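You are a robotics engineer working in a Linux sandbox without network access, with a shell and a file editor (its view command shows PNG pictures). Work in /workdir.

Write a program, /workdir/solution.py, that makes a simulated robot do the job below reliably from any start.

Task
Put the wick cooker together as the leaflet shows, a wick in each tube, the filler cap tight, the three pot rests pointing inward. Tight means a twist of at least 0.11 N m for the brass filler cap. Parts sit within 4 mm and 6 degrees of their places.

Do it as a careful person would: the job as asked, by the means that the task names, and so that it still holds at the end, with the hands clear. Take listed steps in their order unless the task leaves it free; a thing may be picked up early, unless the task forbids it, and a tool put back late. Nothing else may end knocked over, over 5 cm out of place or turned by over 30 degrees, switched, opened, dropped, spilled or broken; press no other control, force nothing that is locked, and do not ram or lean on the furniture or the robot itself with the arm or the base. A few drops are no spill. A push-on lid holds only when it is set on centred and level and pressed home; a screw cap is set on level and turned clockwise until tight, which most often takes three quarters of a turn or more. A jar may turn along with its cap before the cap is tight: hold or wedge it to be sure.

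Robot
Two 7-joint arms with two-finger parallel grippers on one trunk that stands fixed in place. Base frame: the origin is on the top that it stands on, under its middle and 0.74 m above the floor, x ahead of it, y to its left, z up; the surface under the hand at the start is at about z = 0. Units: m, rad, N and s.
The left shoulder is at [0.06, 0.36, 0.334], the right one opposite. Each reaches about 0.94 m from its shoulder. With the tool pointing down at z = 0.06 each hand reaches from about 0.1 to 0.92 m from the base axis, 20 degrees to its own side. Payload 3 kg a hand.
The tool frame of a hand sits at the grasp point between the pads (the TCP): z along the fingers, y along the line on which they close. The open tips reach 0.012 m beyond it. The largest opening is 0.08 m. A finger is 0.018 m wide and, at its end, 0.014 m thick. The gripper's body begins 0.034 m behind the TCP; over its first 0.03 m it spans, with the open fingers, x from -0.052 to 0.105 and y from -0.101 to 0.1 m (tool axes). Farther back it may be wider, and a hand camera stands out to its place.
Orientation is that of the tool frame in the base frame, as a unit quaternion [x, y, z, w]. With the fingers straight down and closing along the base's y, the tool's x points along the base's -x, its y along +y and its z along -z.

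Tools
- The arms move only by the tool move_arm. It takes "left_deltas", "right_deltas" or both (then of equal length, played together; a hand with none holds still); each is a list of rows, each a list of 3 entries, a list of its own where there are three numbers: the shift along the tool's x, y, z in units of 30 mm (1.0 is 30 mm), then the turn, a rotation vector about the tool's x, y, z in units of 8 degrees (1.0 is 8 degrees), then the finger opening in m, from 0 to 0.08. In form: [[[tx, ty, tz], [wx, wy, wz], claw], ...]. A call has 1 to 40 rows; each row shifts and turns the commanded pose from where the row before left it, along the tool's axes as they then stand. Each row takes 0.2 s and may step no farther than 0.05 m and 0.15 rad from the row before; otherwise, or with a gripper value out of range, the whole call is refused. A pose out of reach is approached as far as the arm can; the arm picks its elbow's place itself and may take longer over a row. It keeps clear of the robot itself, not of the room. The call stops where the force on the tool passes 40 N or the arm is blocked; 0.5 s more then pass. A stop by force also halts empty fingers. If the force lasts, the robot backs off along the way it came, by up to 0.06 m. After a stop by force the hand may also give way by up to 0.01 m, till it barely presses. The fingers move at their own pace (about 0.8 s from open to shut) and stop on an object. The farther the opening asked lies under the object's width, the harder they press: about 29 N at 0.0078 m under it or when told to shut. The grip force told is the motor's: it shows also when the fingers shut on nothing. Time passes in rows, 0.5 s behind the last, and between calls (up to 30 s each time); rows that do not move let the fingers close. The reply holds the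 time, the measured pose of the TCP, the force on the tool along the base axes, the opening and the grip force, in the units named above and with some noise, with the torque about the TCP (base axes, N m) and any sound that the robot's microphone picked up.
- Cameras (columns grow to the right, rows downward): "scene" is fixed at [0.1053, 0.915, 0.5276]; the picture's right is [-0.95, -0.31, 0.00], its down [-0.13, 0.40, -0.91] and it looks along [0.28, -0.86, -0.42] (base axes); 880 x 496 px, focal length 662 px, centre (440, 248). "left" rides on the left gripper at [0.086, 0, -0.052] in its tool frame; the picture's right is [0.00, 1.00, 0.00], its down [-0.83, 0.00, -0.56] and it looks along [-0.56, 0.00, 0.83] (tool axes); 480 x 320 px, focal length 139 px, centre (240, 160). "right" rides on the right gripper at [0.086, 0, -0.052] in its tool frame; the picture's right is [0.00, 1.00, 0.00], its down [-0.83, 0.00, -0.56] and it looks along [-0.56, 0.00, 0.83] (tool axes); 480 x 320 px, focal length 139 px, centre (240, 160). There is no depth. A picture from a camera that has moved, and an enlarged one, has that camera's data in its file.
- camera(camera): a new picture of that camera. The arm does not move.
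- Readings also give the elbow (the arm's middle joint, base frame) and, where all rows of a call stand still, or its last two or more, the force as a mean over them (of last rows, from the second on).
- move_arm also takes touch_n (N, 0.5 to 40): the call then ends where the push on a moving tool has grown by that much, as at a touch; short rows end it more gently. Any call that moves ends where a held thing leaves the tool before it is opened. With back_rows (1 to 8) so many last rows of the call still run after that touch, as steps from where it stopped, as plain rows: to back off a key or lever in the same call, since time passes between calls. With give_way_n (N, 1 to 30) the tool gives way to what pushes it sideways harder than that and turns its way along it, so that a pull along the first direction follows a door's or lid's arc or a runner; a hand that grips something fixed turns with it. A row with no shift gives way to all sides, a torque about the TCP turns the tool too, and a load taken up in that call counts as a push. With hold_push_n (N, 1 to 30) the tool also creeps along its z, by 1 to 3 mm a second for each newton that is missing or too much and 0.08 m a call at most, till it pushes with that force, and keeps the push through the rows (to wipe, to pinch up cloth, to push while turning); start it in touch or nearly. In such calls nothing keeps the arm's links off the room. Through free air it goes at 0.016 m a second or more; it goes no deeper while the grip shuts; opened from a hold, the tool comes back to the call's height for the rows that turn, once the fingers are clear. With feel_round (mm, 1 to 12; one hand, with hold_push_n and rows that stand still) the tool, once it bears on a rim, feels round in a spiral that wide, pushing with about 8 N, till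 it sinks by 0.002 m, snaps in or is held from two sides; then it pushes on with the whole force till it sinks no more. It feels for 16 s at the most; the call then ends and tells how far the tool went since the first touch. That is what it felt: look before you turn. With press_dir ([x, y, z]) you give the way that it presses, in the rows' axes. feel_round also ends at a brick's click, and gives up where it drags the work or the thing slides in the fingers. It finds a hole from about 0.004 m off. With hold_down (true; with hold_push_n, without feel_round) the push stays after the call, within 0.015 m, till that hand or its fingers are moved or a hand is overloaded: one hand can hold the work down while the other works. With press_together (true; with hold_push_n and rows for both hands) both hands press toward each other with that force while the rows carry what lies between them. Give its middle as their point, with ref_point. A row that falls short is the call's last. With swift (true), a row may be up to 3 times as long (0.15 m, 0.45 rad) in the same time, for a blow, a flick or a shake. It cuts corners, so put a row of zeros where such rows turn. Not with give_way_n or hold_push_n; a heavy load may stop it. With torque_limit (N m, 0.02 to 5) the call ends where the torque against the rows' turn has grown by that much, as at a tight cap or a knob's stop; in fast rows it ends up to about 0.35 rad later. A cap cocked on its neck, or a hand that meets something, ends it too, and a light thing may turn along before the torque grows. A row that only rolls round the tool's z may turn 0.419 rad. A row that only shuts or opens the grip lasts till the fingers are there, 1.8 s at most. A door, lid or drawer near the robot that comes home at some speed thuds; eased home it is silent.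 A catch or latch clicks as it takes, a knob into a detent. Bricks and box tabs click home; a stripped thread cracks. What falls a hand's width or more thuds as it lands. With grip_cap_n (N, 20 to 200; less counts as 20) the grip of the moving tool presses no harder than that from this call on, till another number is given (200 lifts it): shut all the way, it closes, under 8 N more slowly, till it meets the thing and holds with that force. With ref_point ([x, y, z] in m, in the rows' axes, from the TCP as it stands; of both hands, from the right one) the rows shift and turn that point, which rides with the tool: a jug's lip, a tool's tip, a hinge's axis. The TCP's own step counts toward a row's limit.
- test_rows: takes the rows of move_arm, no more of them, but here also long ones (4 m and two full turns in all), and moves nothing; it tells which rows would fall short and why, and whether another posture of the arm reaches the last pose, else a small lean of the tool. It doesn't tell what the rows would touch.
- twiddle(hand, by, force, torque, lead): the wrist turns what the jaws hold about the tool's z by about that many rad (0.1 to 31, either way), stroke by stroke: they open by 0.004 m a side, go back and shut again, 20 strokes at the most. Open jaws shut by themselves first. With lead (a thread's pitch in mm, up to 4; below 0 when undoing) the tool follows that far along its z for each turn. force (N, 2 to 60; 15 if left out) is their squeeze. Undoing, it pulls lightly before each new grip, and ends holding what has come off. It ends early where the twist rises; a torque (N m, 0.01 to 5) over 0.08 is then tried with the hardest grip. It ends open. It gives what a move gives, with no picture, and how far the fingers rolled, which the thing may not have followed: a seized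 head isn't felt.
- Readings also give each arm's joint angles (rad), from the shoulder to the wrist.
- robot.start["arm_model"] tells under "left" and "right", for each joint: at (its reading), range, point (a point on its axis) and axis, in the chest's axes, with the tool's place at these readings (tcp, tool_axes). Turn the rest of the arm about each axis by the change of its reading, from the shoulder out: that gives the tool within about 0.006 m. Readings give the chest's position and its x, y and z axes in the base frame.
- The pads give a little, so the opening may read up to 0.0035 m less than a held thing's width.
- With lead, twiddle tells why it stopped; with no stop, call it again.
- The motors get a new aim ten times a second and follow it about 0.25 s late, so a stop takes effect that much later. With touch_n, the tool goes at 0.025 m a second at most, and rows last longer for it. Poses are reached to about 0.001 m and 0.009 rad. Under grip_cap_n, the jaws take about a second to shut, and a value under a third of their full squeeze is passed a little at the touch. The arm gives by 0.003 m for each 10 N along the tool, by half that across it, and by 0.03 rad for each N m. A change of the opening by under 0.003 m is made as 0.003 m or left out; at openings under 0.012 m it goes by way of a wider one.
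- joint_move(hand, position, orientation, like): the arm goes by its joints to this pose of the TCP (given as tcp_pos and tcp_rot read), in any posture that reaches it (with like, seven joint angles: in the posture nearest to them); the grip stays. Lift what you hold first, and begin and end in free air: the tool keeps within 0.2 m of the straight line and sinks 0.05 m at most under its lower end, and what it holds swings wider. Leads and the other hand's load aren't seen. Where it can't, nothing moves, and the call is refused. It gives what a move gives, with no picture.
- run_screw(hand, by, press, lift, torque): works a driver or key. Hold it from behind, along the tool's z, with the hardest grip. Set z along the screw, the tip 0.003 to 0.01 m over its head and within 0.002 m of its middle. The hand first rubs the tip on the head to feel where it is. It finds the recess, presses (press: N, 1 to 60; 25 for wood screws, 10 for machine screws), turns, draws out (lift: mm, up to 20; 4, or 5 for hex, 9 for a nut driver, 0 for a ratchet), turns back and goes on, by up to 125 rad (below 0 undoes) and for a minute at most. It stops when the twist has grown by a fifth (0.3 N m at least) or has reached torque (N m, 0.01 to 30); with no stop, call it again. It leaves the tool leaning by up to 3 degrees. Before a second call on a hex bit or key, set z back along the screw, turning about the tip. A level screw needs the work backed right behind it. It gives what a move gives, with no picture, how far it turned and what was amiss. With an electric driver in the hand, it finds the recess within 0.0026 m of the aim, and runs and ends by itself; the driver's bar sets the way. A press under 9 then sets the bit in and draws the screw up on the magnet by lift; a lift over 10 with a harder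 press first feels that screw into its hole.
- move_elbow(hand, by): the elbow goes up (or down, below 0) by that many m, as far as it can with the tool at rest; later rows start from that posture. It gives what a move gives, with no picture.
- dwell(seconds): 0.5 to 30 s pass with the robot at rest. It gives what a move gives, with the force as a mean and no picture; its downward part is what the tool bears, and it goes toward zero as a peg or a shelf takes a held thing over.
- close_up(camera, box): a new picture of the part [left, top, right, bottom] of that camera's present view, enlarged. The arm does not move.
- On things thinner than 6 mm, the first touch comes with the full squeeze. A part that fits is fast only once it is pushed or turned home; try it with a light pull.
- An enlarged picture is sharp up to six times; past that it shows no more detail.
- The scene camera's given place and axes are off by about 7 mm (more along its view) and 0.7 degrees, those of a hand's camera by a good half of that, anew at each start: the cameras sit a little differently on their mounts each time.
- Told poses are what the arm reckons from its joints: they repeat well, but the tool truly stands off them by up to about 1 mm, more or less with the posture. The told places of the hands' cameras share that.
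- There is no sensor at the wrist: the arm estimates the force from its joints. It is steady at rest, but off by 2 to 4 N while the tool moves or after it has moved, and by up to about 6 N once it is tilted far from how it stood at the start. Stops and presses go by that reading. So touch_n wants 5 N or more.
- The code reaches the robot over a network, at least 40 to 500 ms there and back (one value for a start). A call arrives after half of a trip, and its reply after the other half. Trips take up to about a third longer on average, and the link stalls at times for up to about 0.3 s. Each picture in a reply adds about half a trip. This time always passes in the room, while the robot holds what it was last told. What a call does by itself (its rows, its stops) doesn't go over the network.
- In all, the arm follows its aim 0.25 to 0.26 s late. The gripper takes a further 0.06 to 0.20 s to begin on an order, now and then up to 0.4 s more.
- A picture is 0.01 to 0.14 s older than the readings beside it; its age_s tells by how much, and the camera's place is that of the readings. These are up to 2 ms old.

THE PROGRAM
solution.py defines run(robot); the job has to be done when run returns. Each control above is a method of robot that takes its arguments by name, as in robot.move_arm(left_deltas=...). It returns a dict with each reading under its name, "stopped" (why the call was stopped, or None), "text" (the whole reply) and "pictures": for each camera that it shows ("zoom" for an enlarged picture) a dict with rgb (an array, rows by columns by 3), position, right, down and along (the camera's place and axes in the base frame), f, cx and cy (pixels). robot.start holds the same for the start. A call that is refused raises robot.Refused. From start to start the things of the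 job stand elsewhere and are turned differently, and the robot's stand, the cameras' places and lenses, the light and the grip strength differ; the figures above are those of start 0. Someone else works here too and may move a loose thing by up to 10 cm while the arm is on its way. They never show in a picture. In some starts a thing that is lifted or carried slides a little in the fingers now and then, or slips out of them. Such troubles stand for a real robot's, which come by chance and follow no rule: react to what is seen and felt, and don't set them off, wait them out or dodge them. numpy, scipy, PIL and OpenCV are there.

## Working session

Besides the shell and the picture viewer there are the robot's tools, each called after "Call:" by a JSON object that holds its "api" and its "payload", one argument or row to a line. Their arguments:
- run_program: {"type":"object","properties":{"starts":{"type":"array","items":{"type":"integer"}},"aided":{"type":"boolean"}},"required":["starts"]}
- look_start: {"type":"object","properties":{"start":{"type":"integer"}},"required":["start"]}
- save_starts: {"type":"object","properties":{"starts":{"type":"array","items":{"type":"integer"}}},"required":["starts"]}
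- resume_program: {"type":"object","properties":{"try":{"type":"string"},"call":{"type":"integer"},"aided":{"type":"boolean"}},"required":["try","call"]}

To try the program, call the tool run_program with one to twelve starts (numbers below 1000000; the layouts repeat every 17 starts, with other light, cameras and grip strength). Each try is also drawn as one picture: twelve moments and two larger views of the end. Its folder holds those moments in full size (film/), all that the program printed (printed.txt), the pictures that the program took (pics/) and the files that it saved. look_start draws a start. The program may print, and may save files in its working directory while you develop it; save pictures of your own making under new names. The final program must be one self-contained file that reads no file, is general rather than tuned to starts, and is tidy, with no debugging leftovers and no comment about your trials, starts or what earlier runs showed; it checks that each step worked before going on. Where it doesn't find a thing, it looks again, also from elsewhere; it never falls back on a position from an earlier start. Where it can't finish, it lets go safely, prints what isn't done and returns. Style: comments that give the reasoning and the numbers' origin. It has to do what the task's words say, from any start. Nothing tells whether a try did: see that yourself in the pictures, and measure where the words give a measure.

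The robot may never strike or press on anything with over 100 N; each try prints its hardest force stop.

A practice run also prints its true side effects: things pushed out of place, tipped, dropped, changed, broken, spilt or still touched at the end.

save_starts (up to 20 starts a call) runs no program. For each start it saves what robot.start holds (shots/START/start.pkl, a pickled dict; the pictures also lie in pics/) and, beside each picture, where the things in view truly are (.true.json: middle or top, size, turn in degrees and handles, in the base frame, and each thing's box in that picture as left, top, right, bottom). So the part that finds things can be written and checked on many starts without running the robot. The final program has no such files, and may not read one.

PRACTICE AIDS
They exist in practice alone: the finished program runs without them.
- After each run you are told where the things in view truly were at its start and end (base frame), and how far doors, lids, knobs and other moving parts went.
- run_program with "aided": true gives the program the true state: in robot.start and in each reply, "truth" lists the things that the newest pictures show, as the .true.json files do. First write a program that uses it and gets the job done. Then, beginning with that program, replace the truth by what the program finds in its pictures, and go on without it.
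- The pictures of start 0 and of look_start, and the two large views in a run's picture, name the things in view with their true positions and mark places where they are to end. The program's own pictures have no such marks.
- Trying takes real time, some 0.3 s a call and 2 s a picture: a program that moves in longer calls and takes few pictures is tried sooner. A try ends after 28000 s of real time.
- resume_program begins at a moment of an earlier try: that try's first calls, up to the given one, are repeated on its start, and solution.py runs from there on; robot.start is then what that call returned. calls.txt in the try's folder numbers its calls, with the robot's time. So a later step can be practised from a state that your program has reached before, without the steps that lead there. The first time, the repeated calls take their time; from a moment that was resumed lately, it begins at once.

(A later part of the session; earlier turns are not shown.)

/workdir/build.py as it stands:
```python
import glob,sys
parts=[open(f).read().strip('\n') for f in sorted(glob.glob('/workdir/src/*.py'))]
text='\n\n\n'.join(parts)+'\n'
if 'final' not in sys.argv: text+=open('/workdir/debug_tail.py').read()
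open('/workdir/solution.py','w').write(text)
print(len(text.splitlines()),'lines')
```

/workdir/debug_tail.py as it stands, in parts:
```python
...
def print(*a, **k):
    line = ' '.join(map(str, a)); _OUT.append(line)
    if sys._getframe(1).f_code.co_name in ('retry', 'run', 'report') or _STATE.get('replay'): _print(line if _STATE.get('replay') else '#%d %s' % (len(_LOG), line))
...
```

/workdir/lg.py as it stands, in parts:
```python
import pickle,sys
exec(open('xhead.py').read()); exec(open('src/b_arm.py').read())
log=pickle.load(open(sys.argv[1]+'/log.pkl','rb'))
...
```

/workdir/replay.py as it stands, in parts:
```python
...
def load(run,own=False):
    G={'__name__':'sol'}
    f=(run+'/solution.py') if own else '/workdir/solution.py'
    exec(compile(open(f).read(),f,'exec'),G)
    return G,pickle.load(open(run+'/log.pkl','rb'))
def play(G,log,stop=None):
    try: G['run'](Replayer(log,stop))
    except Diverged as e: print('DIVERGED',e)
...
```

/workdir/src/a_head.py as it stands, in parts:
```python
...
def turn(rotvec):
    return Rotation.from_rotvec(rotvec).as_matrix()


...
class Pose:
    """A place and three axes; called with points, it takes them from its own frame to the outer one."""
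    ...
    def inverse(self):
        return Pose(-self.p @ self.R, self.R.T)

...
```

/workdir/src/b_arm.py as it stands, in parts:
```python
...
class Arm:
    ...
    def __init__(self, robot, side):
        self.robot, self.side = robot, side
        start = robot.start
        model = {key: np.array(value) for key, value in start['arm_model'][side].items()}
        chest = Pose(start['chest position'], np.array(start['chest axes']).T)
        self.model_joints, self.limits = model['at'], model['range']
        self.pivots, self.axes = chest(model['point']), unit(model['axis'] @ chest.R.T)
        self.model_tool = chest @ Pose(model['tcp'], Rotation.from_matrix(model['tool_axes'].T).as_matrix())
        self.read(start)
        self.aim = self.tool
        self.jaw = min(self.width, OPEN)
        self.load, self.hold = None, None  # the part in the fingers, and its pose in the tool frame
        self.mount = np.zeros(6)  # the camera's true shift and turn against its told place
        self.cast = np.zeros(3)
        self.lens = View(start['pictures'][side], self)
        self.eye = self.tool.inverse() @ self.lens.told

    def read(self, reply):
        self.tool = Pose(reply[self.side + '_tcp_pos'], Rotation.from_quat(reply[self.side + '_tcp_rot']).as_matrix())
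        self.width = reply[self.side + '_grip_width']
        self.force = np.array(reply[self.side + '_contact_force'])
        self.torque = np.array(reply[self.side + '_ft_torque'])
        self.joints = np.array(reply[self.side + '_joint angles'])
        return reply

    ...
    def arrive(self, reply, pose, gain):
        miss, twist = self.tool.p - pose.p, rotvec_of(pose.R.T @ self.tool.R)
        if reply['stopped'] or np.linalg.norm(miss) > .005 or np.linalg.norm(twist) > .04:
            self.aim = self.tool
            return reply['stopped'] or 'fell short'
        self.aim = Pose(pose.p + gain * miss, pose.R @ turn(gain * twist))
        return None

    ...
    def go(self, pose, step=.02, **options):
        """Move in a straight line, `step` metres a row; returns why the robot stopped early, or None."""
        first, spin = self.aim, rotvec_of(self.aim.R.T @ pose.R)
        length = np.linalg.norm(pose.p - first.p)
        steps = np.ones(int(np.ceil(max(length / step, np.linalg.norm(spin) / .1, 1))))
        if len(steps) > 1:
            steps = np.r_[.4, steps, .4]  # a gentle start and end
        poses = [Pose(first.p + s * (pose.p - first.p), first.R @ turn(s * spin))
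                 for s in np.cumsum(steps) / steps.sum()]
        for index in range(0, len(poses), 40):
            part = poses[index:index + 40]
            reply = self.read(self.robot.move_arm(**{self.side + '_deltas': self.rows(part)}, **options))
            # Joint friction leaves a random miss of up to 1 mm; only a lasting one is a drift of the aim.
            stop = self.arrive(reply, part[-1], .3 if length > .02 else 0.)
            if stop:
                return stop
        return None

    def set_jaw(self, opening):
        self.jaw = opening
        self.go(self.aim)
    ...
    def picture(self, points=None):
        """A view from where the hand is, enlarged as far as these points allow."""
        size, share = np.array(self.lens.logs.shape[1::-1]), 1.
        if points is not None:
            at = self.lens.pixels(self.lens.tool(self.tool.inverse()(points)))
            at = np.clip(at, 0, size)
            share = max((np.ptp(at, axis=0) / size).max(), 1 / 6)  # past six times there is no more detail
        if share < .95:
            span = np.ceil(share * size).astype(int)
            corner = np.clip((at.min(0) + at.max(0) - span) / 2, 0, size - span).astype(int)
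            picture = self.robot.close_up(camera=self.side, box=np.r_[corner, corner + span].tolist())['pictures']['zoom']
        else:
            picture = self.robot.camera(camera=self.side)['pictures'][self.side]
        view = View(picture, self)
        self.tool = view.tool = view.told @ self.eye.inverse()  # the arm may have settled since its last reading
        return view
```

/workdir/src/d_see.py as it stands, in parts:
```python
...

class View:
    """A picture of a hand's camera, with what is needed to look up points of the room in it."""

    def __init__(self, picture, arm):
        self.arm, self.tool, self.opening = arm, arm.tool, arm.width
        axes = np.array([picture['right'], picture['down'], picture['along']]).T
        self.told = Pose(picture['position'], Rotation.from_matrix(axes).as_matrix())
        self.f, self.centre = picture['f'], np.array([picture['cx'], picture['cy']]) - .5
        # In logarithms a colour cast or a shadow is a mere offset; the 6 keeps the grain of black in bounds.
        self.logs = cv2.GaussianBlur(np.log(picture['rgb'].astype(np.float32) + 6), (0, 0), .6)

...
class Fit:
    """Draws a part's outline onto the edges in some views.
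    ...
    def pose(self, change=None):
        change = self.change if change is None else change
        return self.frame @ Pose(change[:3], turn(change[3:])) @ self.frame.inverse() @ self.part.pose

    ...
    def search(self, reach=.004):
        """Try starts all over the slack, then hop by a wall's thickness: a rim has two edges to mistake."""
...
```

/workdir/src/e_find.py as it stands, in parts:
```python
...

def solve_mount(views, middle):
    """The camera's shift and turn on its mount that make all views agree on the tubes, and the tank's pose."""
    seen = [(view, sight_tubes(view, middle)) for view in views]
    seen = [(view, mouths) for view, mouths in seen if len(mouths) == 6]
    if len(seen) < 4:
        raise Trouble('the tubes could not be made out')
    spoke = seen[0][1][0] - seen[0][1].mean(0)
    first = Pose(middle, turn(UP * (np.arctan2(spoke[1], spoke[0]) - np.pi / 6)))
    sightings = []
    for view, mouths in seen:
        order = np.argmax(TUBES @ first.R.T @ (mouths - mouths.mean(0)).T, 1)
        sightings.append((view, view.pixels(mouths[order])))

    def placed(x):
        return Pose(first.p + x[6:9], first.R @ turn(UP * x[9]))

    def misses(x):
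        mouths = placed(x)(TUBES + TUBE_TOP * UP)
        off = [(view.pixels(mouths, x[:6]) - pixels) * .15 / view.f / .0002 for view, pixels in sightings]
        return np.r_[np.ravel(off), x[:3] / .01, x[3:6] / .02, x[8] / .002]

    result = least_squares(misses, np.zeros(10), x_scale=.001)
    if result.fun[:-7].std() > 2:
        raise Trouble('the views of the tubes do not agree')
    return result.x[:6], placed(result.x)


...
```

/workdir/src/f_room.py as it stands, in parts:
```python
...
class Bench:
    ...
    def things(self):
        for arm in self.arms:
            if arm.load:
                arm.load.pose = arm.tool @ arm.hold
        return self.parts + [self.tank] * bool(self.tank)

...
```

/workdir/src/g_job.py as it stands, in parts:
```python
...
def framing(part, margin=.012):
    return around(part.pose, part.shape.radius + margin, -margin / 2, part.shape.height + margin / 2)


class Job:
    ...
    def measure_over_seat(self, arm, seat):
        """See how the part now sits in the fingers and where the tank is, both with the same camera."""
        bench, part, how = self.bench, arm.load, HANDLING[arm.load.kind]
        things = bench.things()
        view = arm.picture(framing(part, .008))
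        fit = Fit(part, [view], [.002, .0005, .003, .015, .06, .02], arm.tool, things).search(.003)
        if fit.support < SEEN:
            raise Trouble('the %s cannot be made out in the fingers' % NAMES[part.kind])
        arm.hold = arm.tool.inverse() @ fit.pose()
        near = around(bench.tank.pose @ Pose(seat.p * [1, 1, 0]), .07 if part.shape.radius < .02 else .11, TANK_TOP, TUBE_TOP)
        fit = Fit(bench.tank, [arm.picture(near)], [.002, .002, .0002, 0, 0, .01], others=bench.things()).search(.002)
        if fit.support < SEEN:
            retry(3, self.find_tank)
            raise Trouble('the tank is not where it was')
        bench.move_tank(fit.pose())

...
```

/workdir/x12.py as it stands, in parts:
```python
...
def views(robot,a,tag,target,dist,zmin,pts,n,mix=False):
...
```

```bash
cd /workdir && cat > t10.py <<'E'
from replay import *
import glob
G,log=load(glob.glob('runs/'+sys.argv[1].replace(':','_start'))[0],True); G['_print']=lambda l:None
A=G['Arm']; pic=A.picture; D={'left':[],'right':[]}
def p(a,*x):
    t=a.tool; v=pic(a,*x); i=G['_STATE']['pic']
    # the next reading of this arm while it is at rest
    if log[i-1][0]!='close_up': D[a.side].append((i,t,a.tool,a.joints))
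    return v
A.picture=p
play(G,log)
for side,d in D.items():
    M=np.vstack([np.c_[t.R,np.eye(3)] for i,t,u,j in d]); y=np.concatenate([u.p-t.p for i,t,u,j in d])*1e3
    x=np.linalg.lstsq(M,y,rcond=None)[0]; print(side,x,(y-M@x).reshape(-1,3).std(0))
    for (i,t,u,j),r in zip(d,(y-M@x).reshape(-1,3)): print(i,t.p,r.round(1))
for i in range(5,34):
    if 'left_tcp_pos' in log[i][2]: print(i,log[i][2]['left_tcp_pos'],log[i][2]['left_tcp_rot'],log[i][2]['left_joint angles'],log[i][2]['chest position'],log[i][2]['chest axes'][0])
E
python t10.py 019:0 | cut -c1-190
```

```text
left [ 0.0221 -0.5421  0.626   0.2777  1.0119  0.5236] [0.2674 0.1446 0.1301]
6 [0.4199 0.2704 0.3402] [0.  0.1 0.2]
35 [0.3612 0.0849 0.2039] [ 0.4  0.  -0.2]
37 [0.3593 0.0519 0.1966] [-0.2 -0.2 -0.1]
39 [0.3753 0.0714 0.1962] [-0.1 -0.   0.2]
41 [0.3441 0.073  0.1958] [0.2 0.3 0. ]
45 [ 0.3586 -0.0447  0.1837] [ 0.2 -0.   0.1]
47 [0.3703 0.0565 0.1965] [-0.  -0.3  0. ]
49 [0.3498 0.081  0.2038] [-0.2 -0.1 -0.1]
51 [0.3551 0.0547 0.2036] [-0.1  0.1 -0. ]
53 [0.3762 0.0783 0.2041] [-0.1  0.2  0. ]
65 [0.4587 0.4468 0.2236] [ 0.1  0.  -0.2]
67 [0.3315 0.252  0.2691] [ 0.4  0.  -0.1]
70 [0.2859 0.4938 0.2235] [-0.6 -0.2  0.2]
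right [-0.1781 -0.5428  0.8975 -0.26    0.6934  0.572 ] [0.2165 0.1937 0.2575]
4 [ 0.4196 -0.2697  0.3405] [ 0.3 -0.3 -0.1]
9 [0.3546 0.0484 0.2034] [-0.4  0.1  0. ]
11 [0.3701 0.0796 0.1953] [ 0.1 -0.3  0. ]
13 [0.3451 0.0763 0.1956] [ 0.1  0.2 -0. ]
15 [0.3547 0.0524 0.1959] [-0.2 -0.3  0.2]
19 [0.3637 0.0844 0.204 ] [-0.5  0.2 -0.7]
21 [0.3593 0.0548 0.196 ] [0.1 0.1 0. ]
23 [0.3501 0.0794 0.1954] [-0.3 -0.1 -0.2]
25 [0.3754 0.0818 0.1958] [0.1 0.3 0.2]
27 [0.3778 0.062  0.1957] [-0.1  0.1 -0.1]
30 [ 0.3926 -0.0376  0.1828] [ 0.2 -0.1 -0.1]
57 [ 0.5024 -0.2164  0.2225] [ 0.1 -0.   0.7]
59 [0.33   0.0095 0.2228] [ 0.1 -0.2 -0.3]
61 [ 0.3475 -0.2365  0.2686] [-0.1  0.3  0.1]
74 [ 0.5081 -0.3232  0.0444] [ 0.2  0.2 -0.2]
79 [ 0.4432 -0.2581  0.0523] [ 0.  -0.2 -0.1]
82 [ 0.443  -0.2588  0.0274] [-0.1  0.1  0. ]
88 [0.275  0.0681 0.1083] [-0.1  0.1  0.3]
96 [0.2729 0.0694 0.1077] [-0.   0.1  0.3]
104 [0.2734 0.0698 0.1078] [ 0.2 -0.2 -0. ]
112 [0.2743 0.0715 0.1068] [ 0.3 -0.2 -0. ]
5 [0.4199, 0.2704, 0.3402] [0.0, 0.98, 0.001, -0.197] [0.178, -0.297, 0.023, 2.325, 0.082, 1.503, 0.176] [-0.0001, 0.0, 0.334] [1.0, 0.0002, 0.0]
7 [0.4001, 0.6992, 0.4197] [0.001, 1.0, 0.0, 0.0] [-0.733, -0.251, -0.045, 2.121, -0.012, 1.274, -0.777] [-0.0, 0.0, 0.334] [1.0, 0.0, 0.0]
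8 [0.3998, 0.6995, 0.4197] [0.001, 1.0, 0.0, 0.0] [-0.733, -0.251, -0.047, 2.121, -0.012, 1.274, -0.777] [-0.0, 0.0, 0.334] [1.0, 0.0001, 0.0]
10 [0.4, 0.6993, 0.4198] [0.001, 1.0, 0.0, 0.0] [-0.733, -0.251, -0.047, 2.121, -0.012, 1.272, -0.777] [-0.0, 0.0, 0.334] [1.0, 0.0, 0.0]
12 [0.4, 0.6993, 0.4197] [0.001, 1.0, 0.0, 0.0] [-0.733, -0.251, -0.047, 2.121, -0.012, 1.274, -0.777] [-0.0, 0.0, 0.334] [1.0, 0.0, 0.0]
14 [0.4, 0.6993, 0.4197] [0.001, 1.0, 0.0, 0.0] [-0.733, -0.251, -0.047, 2.121, -0.012, 1.274, -0.777] [-0.0, 0.0, 0.334] [1.0, 0.0, 0.0]
16 [0.4, 0.6993, 0.4197] [0.001, 1.0, 0.0, 0.0] [-0.733, -0.251, -0.047, 2.121, -0.012, 1.274, -0.777] [-0.0, 0.0, 0.334] [1.0, 0.0, 0.0]
18 [0.4, 0.6993, 0.4199] [0.001, 1.0, 0.0, 0.0] [-0.733, -0.253, -0.047, 2.121, -0.012, 1.272, -0.777] [-0.0, 0.0, 0.334] [1.0, 0.0, 0.0]
20 [0.4, 0.6994, 0.4197] [0.001, 1.0, 0.0, 0.0] [-0.733, -0.251, -0.047, 2.121, -0.012, 1.274, -0.777] [-0.0, 0.0, 0.334] [1.0, 0.0, 0.0]
22 [0.4, 0.6993, 0.4197] [0.001, 1.0, 0.0, 0.0] [-0.733, -0.251, -0.047, 2.121, -0.012, 1.274, -0.777] [-0.0, 0.0, 0.334] [1.0, 0.0, 0.0]
24 [0.4, 0.6993, 0.4197] [0.001, 1.0, 0.0, 0.0] [-0.733, -0.251, -0.047, 2.121, -0.012, 1.274, -0.777] [-0.0, 0.0, 0.334] [1.0, 0.0, 0.0]
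26 [0.4, 0.6993, 0.4197] [0.001, 1.0, 0.0, 0.0] [-0.733, -0.251, -0.047, 2.121, -0.012, 1.274, -0.777] [-0.0, 0.0, 0.334] [1.0, 0.0, 0.0]
28 [0.4001, 0.6992, 0.4197] [0.001, 1.0, 0.0, 0.0] [-0.731, -0.251, -0.047, 2.121, -0.012, 1.274, -0.777] [-0.0, 0.0, 0.334] [1.0, 0.0, 0.0]
29 [0.4002, 0.6991, 0.4197] [0.001, 1.0, 0.0, 0.0] [-0.731, -0.251, -0.047, 2.121, -0.012, 1.274, -0.777] [-0.0, 0.0, 0.334] [1.0, -0.0001, 0.0]
31 [0.4002, 0.6991, 0.4197] [0.001, 1.0, 0.0, 0.0] [-0.731, -0.251, -0.047, 2.121, -0.012, 1.274, -0.777] [-0.0, 0.0, 0.334] [1.0, -0.0001, 0.0]
32 [0.4002, 0.6991, 0.4197] [0.001, 1.0, 0.0, 0.0] [-0.731, -0.251, -0.047, 2.121, -0.012, 1.274, -0.777] [-0.0, 0.0, 0.334] [1.0, -0.0001, 0.0]
33 [0.5203, 0.3685, 0.3049] [0.385, 0.923, 0.001, 0.0] [-0.003, -0.229, -0.016, 2.4, -0.005, 0.969, -0.805] [-0.0, 0.0, 0.334] [1.0, -0.0001, 0.0]
```

```bash
cd /workdir && cat > t11.py <<'E'
from replay import *
import glob
G,log=load(glob.glob('runs/'+sys.argv[1].replace(':','_start'))[0],True); G['_print']=lambda l:None
A=G['Arm']; pic=A.picture; Pose=G['Pose']
def p(a,*x):
    t=a.tool; v=pic(a,*x); v.reading=t; return v
A.picture=p
sm=G['solve_mount']; ls=G['least_squares']
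def l2(*a,**k):
    r=ls(*a,**k); print('    rms mm %.3f'%(r.fun[:-7].std()*.2),(r.x[:3]*1e3).round(1),np.degrees(r.x[3:6]).round(2)); return r
G['least_squares']=l2
def s2(views,mid):
    told=[v.told for v in views]
    for mode in ('reading','hybrid','told'):
        for v,t in zip(views,told):
            e=v.arm.eye
            v.told={'told':t,'reading':v.reading@e,'hybrid':Pose(v.reading.p+t.R@e.R.T@e.p,t.R)}[mode]
        print(views[0].arm.side,mode); r=sm(views,mid); print('    tank',r[1].p)
    return r
G['solve_mount']=s2
play(G,log,56)
E
python t11.py 019:0
```

```text
right reading
    rms mm 0.110 [-2.9  1.9 -8. ] [ 0.15  0.18 -0.73]
    tank [0.3619 0.068  0.0075]
right hybrid
    rms mm 0.092 [-2.8  2.  -8.1] [ 0.17  0.12 -0.71]
    tank [0.3619 0.068  0.0076]
right told
    rms mm 0.082 [-2.4  2.1 -8.8] [ 0.13  0.15 -0.88]
    tank [0.3616 0.0687 0.0079]
left reading
    rms mm 0.184 [ 2.7  0.1 -7.1] [ 0.62 -0.21  0.73]
    tank [0.362  0.0681 0.0075]
left hybrid
    rms mm 0.093 [ 2.6  0.  -7. ] [ 0.61 -0.15  0.24]
    tank [0.362  0.0681 0.0074]
left told
    rms mm 0.058 [ 3.2  0.4 -7.5] [ 0.61 -0.04 -0.41]
    tank [0.3623 0.0692 0.008 ]
DIVERGED stop
```

```bash
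cd /workdir
python - <<'E'
s=open('src/d_see.py').read()
s=s.replace("""        self.arm, self.tool, self.opening = arm, arm.tool, arm.width
        axes = np.array([picture['right'], picture['down'], picture['along']]).T
        self.told = Pose(picture['position'], Rotation.from_matrix(axes).as_matrix())
""","""        self.arm, self.opening = arm, arm.width
        # The camera's axes are told more finely than the tool's. Its place, though, lies up to 1 mm off
        # what the tool's readings imply, and those are what the arm is steered by.
        self.tool = Pose(arm.tool.p, camera_pose(picture).R @ arm.eye.R.T)
        self.told = self.tool @ arm.eye
""")
s=s.replace("""class View:""","""def camera_pose(picture):
    axes = np.array([picture['right'], picture['down'], picture['along']]).T
    return Pose(picture['position'], Rotation.from_matrix(axes).as_matrix())


class View:""")
open('src/d_see.py','w').write(s)
s=open('src/b_arm.py').read()
s=s.replace("""        self.lens = View(start['pictures'][side], self)
        self.eye = self.tool.inverse() @ self.lens.told
""","""        self.eye = self.tool.inverse() @ camera_pose(start['pictures'][side])
        self.lens = View(start['pictures'][side], self)
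""")
s=s.replace("""        self.tool = view.tool = view.told @ self.eye.inverse()  # the arm may have settled since its last reading
""","""        self.tool = view.tool
""")
s=s.replace("""            stop = self.arrive(reply, part[-1], .3 if length > .02 else 0.)
            if stop:
                return stop
""","""            stop = self.arrive(reply, part[-1], .3 if length > .02 else 0.)
            if stop:
                if 'touch_n' in options and length > 0:  # a touch leaves the aim on the line, level with the tool
                    share = np.dot(self.tool.p - first.p, pose.p - first.p) / length**2
                    self.aim = Pose(first.p + share * (pose.p - first.p), first.R @ turn(share * spin))
                return stop
""")
open('src/b_arm.py','w').write(s)
s=open('src/g_job.py').read()
s=s.replace("""        things = bench.things()
        view = arm.picture(framing(part, .008))
        fit = Fit(part, [view], [.002, .0005, .003, .015, .06, .02], arm.tool, things).search(.003)
""","""        part.pose = arm.tool @ arm.hold
        view = arm.picture(framing(part, .008))
        fit = Fit(part, [view], [.002, .0005, .003, .015, .06, .02], arm.tool, bench.things()).search(.003)
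""")
open('src/g_job.py','w').write(s)
E
python - <<'E'
import pickle,numpy as np
L=pickle.load(open('/workdir/runs/019_start0/log.pkl','rb'))
print(L[0][2]['arm_model']['right']['range'],L[0][2]['arm_model']['left']['range'])
for i,(n,k,r) in enumerate(L):
    if n=='joint_move' and not isinstance(r,str): print(i,k['hand'],np.round(k['like'],2),np.round(np.array(r[k['hand']+'_joint angles'])-k['like'],2))
E
python build.py
```

```text
[[-2.86234, 2.86234], [-1.72788, 1.72788], [-2.86234, 2.86234], [0.10472, 3.03687], [-2.86234, 2.86234], [-0.57596, 3.12414], [-3.64774, 2.07694]] [[-2.86234, 2.86234], [-1.72788, 1.72788], [-2.86234, 2.86234], [0.10472, 3.03687], [-2.86234, 2.86234], [-0.57596, 3.12414], [-3.64774, 2.07694]]
3 right [ 0.2  -0.29 -0.    2.32  0.08  1.51  0.18] [-0.01 -0.01  0.01  0.    0.   -0.01 -0.  ]
5 left [ 0.21 -0.29 -0.    2.32  0.08  1.5   0.18] [-0.03 -0.    0.03  0.    0.   -0.   -0.01]
7 left [-0.78 -0.25  0.    2.12 -0.    1.27 -0.79] [ 0.05 -0.   -0.05  0.   -0.01  0.    0.01]
8 right [ 0.95  0.06 -0.    2.37 -0.    0.72  0.16] [-0.12  0.    0.13 -0.   -0.02  0.    0.02]
10 right [ 0.96  0.16 -0.    2.25 -0.    0.73  0.17] [-0.03  0.    0.03 -0.   -0.01  0.    0.01]
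12 right [ 0.99  0.12 -0.    2.31 -0.    0.72 -1.63] [-0.12 -0.    0.12  0.   -0.02 -0.    0.01]
14 right [ 0.95  0.08 -0.    2.36 -0.    0.7  -3.5 ] [-0.12 -0.    0.12  0.   -0.01 -0.    0.  ]
18 right [ 0.97  0.14 -0.    2.25 -0.    0.75 -3.48] [-0.04  0.    0.04 -0.   -0.    0.    0.  ]
20 right [ 0.95  0.09 -0.    2.34 -0.    0.71 -3.5 ] [-0.04 -0.    0.04  0.    0.   -0.   -0.  ]
22 right [ 0.99  0.13 -0.    2.29 -0.    0.72 -1.63] [ 0.  0. -0. -0. -0.  0.  0.]
24 right [ 0.95  0.17 -0.    2.23 -0.    0.74  0.17] [ 0.02  0.   -0.02  0.   -0.   -0.    0.  ]
26 right [ 0.93  0.14 -0.    2.28 -0.    0.72  1.45] [ 0.02 -0.   -0.02  0.    0.01 -0.   -0.  ]
28 right [ 0.77  0.07 -0.01  2.43  0.65  0.74  1.14] [ 0.02 -0.   -0.02  0.   -0.    0.    0.  ]
29 right [0.6  0.   0.   2.57 1.3  0.76 0.83] [ 0.08  0.   -0.08 -0.    0.    0.   -0.  ]
31 right [ 0.34 -0.22 -0.04  2.2   0.65  1.26  0.41] [ 0.    0.   -0.01  0.   -0.   -0.    0.  ]
32 right [ 0.   -0.44  0.    1.83 -0.    1.76  0.  ] [-0. -0. -0.  0.  0. -0.  0.]
33 left [ 0.   -0.23 -0.02  2.4  -0.01  0.97 -0.8 ] [-0.01 -0.    0.01  0.    0.   -0.   -0.  ]
34 left [ 0.74 -0.21  0.    2.68 -0.    0.67 -0.83] [-0.02  0.    0.02 -0.01  0.01  0.01 -0.  ]
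36 left [ 0.8  -0.12  0.    2.61 -0.    0.65 -0.77] [-0.06 -0.    0.06  0.    0.01 -0.   -0.01]
38 left [ 0.74 -0.13  0.    2.62 -0.    0.65  1.  ] [-0.09 -0.    0.09  0.    0.02 -0.   -0.02]
40 left [ 0.79 -0.2   0.    2.69 -0.    0.65 -2.61] [ 0.04 -0.   -0.04  0.   -0.01 -0.    0.01]
43 left [ 1.09  0.42 -0.01  1.8  -0.34  1.64 -0.39] [-0.02 -0.    0.03  0.   -0.01  0.    0.01]
46 left [ 0.78 -0.11  0.    2.6  -0.    0.66 -0.01] [ 0.08 -0.   -0.08  0.   -0.02 -0.    0.01]
48 left [ 0.77 -0.22  0.    2.69 -0.    0.67 -0.02] [ 0. -0. -0.  0. -0. -0.  0.]
50 left [ 0.8  -0.16  0.    2.62 -0.    0.68  1.85] [-0.09 -0.    0.09  0.    0.02 -0.   -0.01]
52 left [ 0.73 -0.16  0.    2.63 -0.    0.67 -1.89] [ 0.06 -0.   -0.06  0.   -0.01  0.    0.01]
54 left [ 0.   -0.21 -0.03  2.37 -0.01  0.98 -1.33] [-0.01 -0.    0.01 -0.    0.    0.   -0.  ]
55 left [-0.78 -0.25  0.    2.12 -0.    1.27 -0.79] [ 0.03  0.   -0.02 -0.   -0.   -0.    0.  ]
56 right [0.17 0.32 0.01 1.94 0.3  1.62 0.34] [-0.01  0.    0.01 -0.   -0.    0.    0.  ]
58 right [ 1.1   0.29 -0.01  1.98 -0.33  1.59 -0.36] [-0.04 -0.    0.04 -0.   -0.01  0.    0.01]
60 right [ 0.41 -0.68  0.    2.87 -0.    0.95 -1.42] [ 0.01  0.   -0.01 -0.   -0.    0.   -0.  ]
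62 right [ 0.21 -0.56 -0.01  2.35 -0.    1.36 -0.71] [-0. -0.  0.  0.  0.  0.  0.]
63 right [ 0.   -0.44  0.    1.83 -0.    1.76  0.  ] [-0.03 -0.    0.02  0.    0.01 -0.   -0.01]
64 left [-0.36  0.17  0.    2.15  0.29  1.56  0.31] [-0.02  0.    0.02 -0.   -0.    0.    0.01]
66 left [ 0.38 -0.77  0.    2.92 -0.    0.99  1.95] [-0.    0.    0.01 -0.    0.    0.   -0.  ]
68 left [-0.27 -0.59 -0.01  2.88  0.3   1.16  1.26] [-0.  0.  0. -0.  0.  0. -0.]
69 left [-0.91 -0.42 -0.02  2.84  0.6   1.32  0.57] [ 0.01  0.   -0.02 -0.   -0.   -0.   -0.  ]
71 left [-0.78 -0.25  0.    2.12 -0.    1.27 -0.79] [ 0.05  0.   -0.04 -0.   -0.01  0.    0.01]
72 right [-0.12  0.45  0.02  2.12  0.48  1.26  0.38] [ 0.01  0.   -0.01 -0.    0.    0.   -0.  ]
77 right [ 0.29  0.11 -0.01  2.63 -0.27  0.57 -0.52] [-0.05 -0.    0.04  0.   -0.01 -0.    0.01]
86 right [ 1.15  0.04 -0.    2.47 -0.36  0.62 -1.46] [ 0.01  0.   -0.   -0.   -0.01 -0.    0.01]
94 right [ 1.15  0.14 -0.01  2.48 -0.39  0.53 -1.41] [-0.03 -0.    0.03  0.   -0.01 -0.01  0.01]
102 right [ 1.14  0.14 -0.01  2.47 -0.37  0.53 -1.43] [-0.06 -0.    0.06 -0.   -0.    0.    0.  ]
110 right [ 1.14  0.14 -0.01  2.47 -0.36  0.53 -1.44] [-0.08 -0.    0.08 -0.   -0.02  0.01  0.01]
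118 right [ 0.57 -0.15 -0.01  2.15 -0.17  1.14 -0.73] [ 0.01  0.   -0.01 -0.   -0.    0.    0.  ]
119 right [ 0.   -0.44  0.    1.83 -0.    1.76  0.  ] [ 0. -0. -0.  0.  0. -0. -0.]
1350 lines
```

Call:
{"api": "run_program", "payload": {
  "starts": [0,1,2,4],
  "aided": true
}}

```text
start 0: the program ran to its end; ended at 211 s after 125 calls; force stops 0; side effects: ws cap is still touched; picture: runs/020_start0/film.png
truly, at the start (base frame, m): green fuel tank middle [0.362, 0.068, 0.062], turned -90.0 degrees; cotton wick middle [0.252, -0.102, 0.041], turned -90.0 degrees; cotton wick middle [0.252, -0.15, 0.041], turned -90.0 degrees; cotton wick middle [0.252, -0.198, 0.041], turned -90.0 degrees; cotton wick middle [0.302, -0.102, 0.041], turned -90.0 degrees; cotton wick middle [0.302, -0.15, 0.041], turned -90.0 degrees; cotton wick middle [0.302, -0.198, 0.041], turned -90.0 degrees; narrow burner sleeve middle [0.311, 0.404, 0.051], turned -13.0 degrees; wide burner sleeve middle [0.281, 0.271, 0.051], turned 110.0 degrees; wind shield middle [0.432, 0.278, 0.054], turned -90.0 degrees; flame spreader middle [0.257, -0.258, 0.021], turned -87.0 degrees; iron pot rest middle [0.438, -0.097, 0.072], turned 0.0 degrees; iron pot rest middle [0.438, -0.147, 0.072], turned 0.0 degrees; iron pot rest middle [0.439, -0.197, 0.072], turned 0.0 degrees; brass filler cap middle [0.443, -0.26, 0.016], turned 75.0 degrees; leaflet middle [0.627, 0.105, 0.133], turned -90.0 degrees
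truly, at the end (base frame, m): green fuel tank middle [0.362, 0.068, 0.062], turned -90.0 degrees; cotton wick middle [0.252, -0.102, 0.041], turned -90.0 degrees; cotton wick middle [0.252, -0.15, 0.041], turned -90.0 degrees; cotton wick middle [0.252, -0.198, 0.041], turned -90.0 degrees; cotton wick middle [0.302, -0.102, 0.041], turned -90.0 degrees; cotton wick middle [0.302, -0.15, 0.041], turned -90.0 degrees; cotton wick middle [0.302, -0.198, 0.041], turned -90.0 degrees; narrow burner sleeve middle [0.311, 0.404, 0.051], turned -13.0 degrees; wide burner sleeve middle [0.281, 0.271, 0.051], turned 110.0 degrees; wind shield middle [0.432, 0.278, 0.054], turned -90.0 degrees; flame spreader middle [0.257, -0.258, 0.021], turned -87.0 degrees; iron pot rest middle [0.438, -0.097, 0.072], turned 0.0 degrees; iron pot rest middle [0.438, -0.147, 0.072], turned 0.0 degrees; iron pot rest middle [0.438, -0.197, 0.072], turned 0.0 degrees; brass filler cap middle [0.447, -0.36, 0.59], turned -61.0 degrees; orange t-shirt middle [0.326, 0.58, 0.046], its own corners (two of the hem, then the upper outer ends) [[0.283, 0.481, 0.002], [0.301, 0.513, 0.001], [0.366, 0.483, 0.031], [0.351, 0.483, 0.004]], the middle of its top edge [0.347, 0.638, 0.079], 12% lying open
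#18 Trying again: the right arm stopped on its way: it found no way there; nothing moved.
#93 Trying again: the filler cap stopped 9 mm short of its seat.
#104 Trying again: the filler cap stopped 9 mm short of its seat.
#112 Trying again: the filler cap stopped 9 mm short of its seat.
#123 Not done: the filler cap stopped 9 mm short of its seat.
#126 calls 126 t 211 cpu 17

start 1: the program ran to its end; ended at 359 s after 171 calls; force stops 0; side effects: none; picture: runs/020_start1/film.png
truly, at the start (base frame, m): green fuel tank middle [0.333, -0.002, 0.062], turned 83.0 degrees; cotton wick middle [0.252, -0.152, 0.041], turned -90.0 degrees; cotton wick middle [0.252, -0.2, 0.041], turned -90.0 degrees; cotton wick middle [0.252, -0.248, 0.041], turned -90.0 degrees; cotton wick middle [0.302, -0.152, 0.041], turned -90.0 degrees; cotton wick middle [0.302, -0.2, 0.041], turned -90.0 degrees; cotton wick middle [0.302, -0.248, 0.041], turned -90.0 degrees; narrow burner sleeve middle [0.258, 0.358, 0.051], turned -170.0 degrees; wide burner sleeve middle [0.094, 0.127, 0.043], turned 57.0 degrees; wind shield middle [0.432, 0.228, 0.054], turned -90.0 degrees; flame spreader middle [0.342, -0.304, 0.021], turned -90.0 degrees; iron pot rest middle [0.438, -0.147, 0.072], turned 0.0 degrees; iron pot rest middle [0.439, -0.197, 0.072], turned 0.0 degrees; iron pot rest middle [0.439, -0.247, 0.072], turned 0.0 degrees; brass filler cap middle [0.407, -0.347, 0.014], turned -88.0 degrees; leaflet middle [0.629, -0.002, 0.133], turned -90.0 degrees
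truly, at the end (base frame, m): green fuel tank middle [0.333, -0.03, 0.062], turned 72.0 degrees; cotton wick middle [0.252, -0.152, 0.041], turned -90.0 degrees; cotton wick middle [0.252, -0.2, 0.041], turned -90.0 degrees; cotton wick middle [0.252, -0.248, 0.041], turned -90.0 degrees; cotton wick middle [0.302, -0.152, 0.041], turned -90.0 degrees; cotton wick middle [0.302, -0.2, 0.041], turned -90.0 degrees; cotton wick middle [0.302, -0.248, 0.041], turned -90.0 degrees; narrow burner sleeve middle [0.258, 0.358, 0.051], turned -170.0 degrees; wide burner sleeve middle [0.094, 0.127, 0.043], turned 57.0 degrees; wind shield middle [0.432, 0.228, 0.054], turned -90.0 degrees; flame spreader middle [0.342, -0.304, 0.021], turned -90.0 degrees; iron pot rest middle [0.438, -0.147, 0.072], turned 0.0 degrees; iron pot rest middle [0.438, -0.197, 0.072], turned 0.0 degrees; iron pot rest middle [0.438, -0.247, 0.072], turned 0.0 degrees; brass filler cap middle [0.416, -0.057, 0.074], turned 173.0 degrees; orange t-shirt middle [0.326, 0.53, 0.046], its own corners (two of the hem, then the upper outer ends) [[0.283, 0.431, 0.002], [0.301, 0.463, 0.001], [0.366, 0.433, 0.031], [0.351, 0.433, 0.004]], the middle of its top edge [0.347, 0.588, 0.079], 12% lying open
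#19 Trying again: the right arm stopped on its way: it found no way there; nothing moved.
#84 Trying again: the filler cap is not where it was.
#106 Trying again: the right arm stopped on its way: stopped in row 2 (right hand): the arm was blocked; the commanded pose is now the measured one.
#130 Trying again: the left arm stopped on its way: it found no way there; nothing moved.
#133 Trying again: the left arm stopped on its way: it found no way there; nothing moved.
#136 Trying again: the left arm stopped on its way: it found no way there; nothing moved.
#170 Not done: there is no clear way for the left arm.
#172 calls 172 t 359 cpu 25

start 2: the program ran to its end; ended at 414 s after 243 calls; force stops 0; side effects: none; picture: runs/020_start2/film.png
truly, at the start (base frame, m): green fuel tank middle [0.362, -0.032, 0.062], turned -90.0 degrees; cotton wick middle [0.252, -0.202, 0.041], turned -90.0 degrees; cotton wick middle [0.252, -0.25, 0.041], turned -90.0 degrees; cotton wick middle [0.252, -0.298, 0.041], turned -90.0 degrees; cotton wick middle [0.302, -0.202, 0.041], turned -90.0 degrees; cotton wick middle [0.302, -0.25, 0.041], turned -90.0 degrees; cotton wick middle [0.302, -0.298, 0.041], turned -90.0 degrees; narrow burner sleeve middle [0.309, 0.22, 0.051], turned -39.0 degrees; wide burner sleeve middle [0.166, 0.082, 0.047], turned 161.0 degrees; wind shield middle [0.432, 0.178, 0.054], turned -90.0 degrees; flame spreader middle [0.259, -0.357, 0.021], turned -131.0 degrees; iron pot rest middle [0.438, -0.197, 0.072], turned 0.0 degrees; iron pot rest middle [0.438, -0.247, 0.072], turned 0.0 degrees; iron pot rest middle [0.438, -0.297, 0.072], turned 0.0 degrees; brass filler cap middle [0.464, -0.364, 0.016], turned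 166.0 degrees; leaflet middle [0.622, -0.032, 0.133], turned -90.0 degrees
truly, at the end (base frame, m): green fuel tank middle [0.361, -0.032, 0.062], turned -90.0 degrees; cotton wick middle [0.252, -0.202, 0.041], turned -90.0 degrees; cotton wick middle [0.252, -0.25, 0.041], turned -90.0 degrees; cotton wick middle [0.252, -0.298, 0.041], turned -90.0 degrees; cotton wick middle [0.302, -0.202, 0.041], turned -90.0 degrees; cotton wick middle [0.302, -0.25, 0.041], turned -90.0 degrees; cotton wick middle [0.302, -0.298, 0.041], turned -90.0 degrees; narrow burner sleeve middle [0.309, 0.22, 0.051], turned -39.0 degrees; wide burner sleeve middle [0.165, 0.082, 0.047], turned 161.0 degrees; wind shield middle [0.432, 0.178, 0.054], turned -90.0 degrees; flame spreader middle [0.259, -0.357, 0.021], turned -131.0 degrees; iron pot rest middle [0.438, -0.197, 0.072], turned 0.0 degrees; iron pot rest middle [0.438, -0.247, 0.072], turned 0.0 degrees; iron pot rest middle [0.438, -0.295, 0.072], turned 0.0 degrees; brass filler cap middle [0.274, -0.031, 0.074], turned 89.0 degrees; orange t-shirt middle [0.326, 0.479, 0.046], its own corners (two of the hem, then the upper outer ends) [[0.283, 0.381, 0.002], [0.302, 0.413, 0.001], [0.366, 0.383, 0.031], [0.351, 0.383, 0.004]], the middle of its top edge [0.347, 0.538, 0.079], 12% lying open
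#76 Trying again: the fingers met something on the way to the filler cap.
#125 Trying again: the left arm stopped on its way: it found no way there; nothing moved.
#128 Trying again: the left arm stopped on its way: it found no way there; nothing moved.
#131 Trying again: the left arm stopped on its way: it found no way there; nothing moved.
#187 Trying again: there is no clear way for the left arm.
#242 Not done: there is no clear way for the left arm.
#244 calls 244 t 414 cpu 31

start 4: the program ran to its end; ended at 485 s after 275 calls; force stops 0; side effects: none; picture: runs/020_start4/film.png
truly, at the start (base frame, m): green fuel tank middle [0.362, 0.018, 0.062], turned -90.0 degrees; cotton wick middle [0.252, -0.152, 0.041], turned -90.0 degrees; cotton wick middle [0.252, -0.2, 0.041], turned -90.0 degrees; cotton wick middle [0.252, -0.248, 0.041], turned -90.0 degrees; cotton wick middle [0.302, -0.152, 0.041], turned -90.0 degrees; cotton wick middle [0.302, -0.2, 0.041], turned -90.0 degrees; cotton wick middle [0.302, -0.248, 0.041], turned -90.0 degrees; narrow burner sleeve middle [0.304, 0.39, 0.049], turned -100.0 degrees; wide burner sleeve middle [0.184, 0.265, 0.048], turned 6.0 degrees; wind shield middle [0.432, 0.228, 0.054], turned -90.0 degrees; flame spreader middle [0.281, -0.334, 0.021], turned -1.0 degrees; iron pot rest middle [0.438, -0.147, 0.072], turned 0.0 degrees; iron pot rest middle [0.438, -0.197, 0.072], turned 0.0 degrees; iron pot rest middle [0.438, -0.247, 0.072], turned 0.0 degrees; brass filler cap middle [0.361, -0.303, 0.016], turned -117.0 degrees; leaflet middle [0.633, 0.014, 0.133], turned -90.0 degrees
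truly, at the end (base frame, m): green fuel tank middle [0.362, 0.018, 0.062], turned -90.0 degrees; cotton wick middle [0.362, -0.02, 0.106], turned 165.0 degrees; cotton wick middle [0.381, -0.091, 0.013], turned -87.0 degrees; cotton wick middle [0.362, 0.056, 0.106], turned -165.0 degrees; cotton wick middle [0.329, 0.0, 0.106], turned 0.0 degrees; cotton wick middle [0.394, -0.001, 0.106], turned -61.0 degrees; cotton wick middle [0.395, 0.038, 0.106], turned -15.0 degrees; narrow burner sleeve middle [0.304, 0.39, 0.049], turned -99.0 degrees; wide burner sleeve middle [0.184, 0.265, 0.048], turned 6.0 degrees; wind shield middle [0.432, 0.228, 0.054], turned -90.0 degrees; flame spreader middle [0.281, -0.334, 0.021], turned -1.0 degrees; iron pot rest middle [0.438, -0.147, 0.072], turned 0.0 degrees; iron pot rest middle [0.438, -0.197, 0.072], turned 0.0 degrees; iron pot rest middle [0.438, -0.247, 0.072], turned 0.0 degrees; brass filler cap middle [0.275, 0.018, 0.074], turned 169.0 degrees; orange t-shirt middle [0.326, 0.529, 0.046], its own corners (two of the hem, then the upper outer ends) [[0.283, 0.431, 0.002], [0.302, 0.463, 0.001], [0.366, 0.433, 0.031], [0.351, 0.433, 0.004]], the middle of its top edge [0.347, 0.588, 0.079], 12% lying open
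#200 Trying again: the left arm stopped on its way: stopped (left hand): the held thing left the tool; the commanded pose is now the measured one.
#203 Trying again: the wick cannot be made out in the fingers.
#213 Trying again: the wick slipped out of the fingers.
#265 Trying again: the left arm stopped on its way: it found no way there; nothing moved.
#268 Trying again: the left arm stopped on its way: it found no way there; nothing moved.
#271 Trying again: the left arm stopped on its way: it found no way there; nothing moved.
#274 Not done: the left arm stopped on its way: it found no way there; nothing moved.
#276 calls 276 t 485 cpu 37
```

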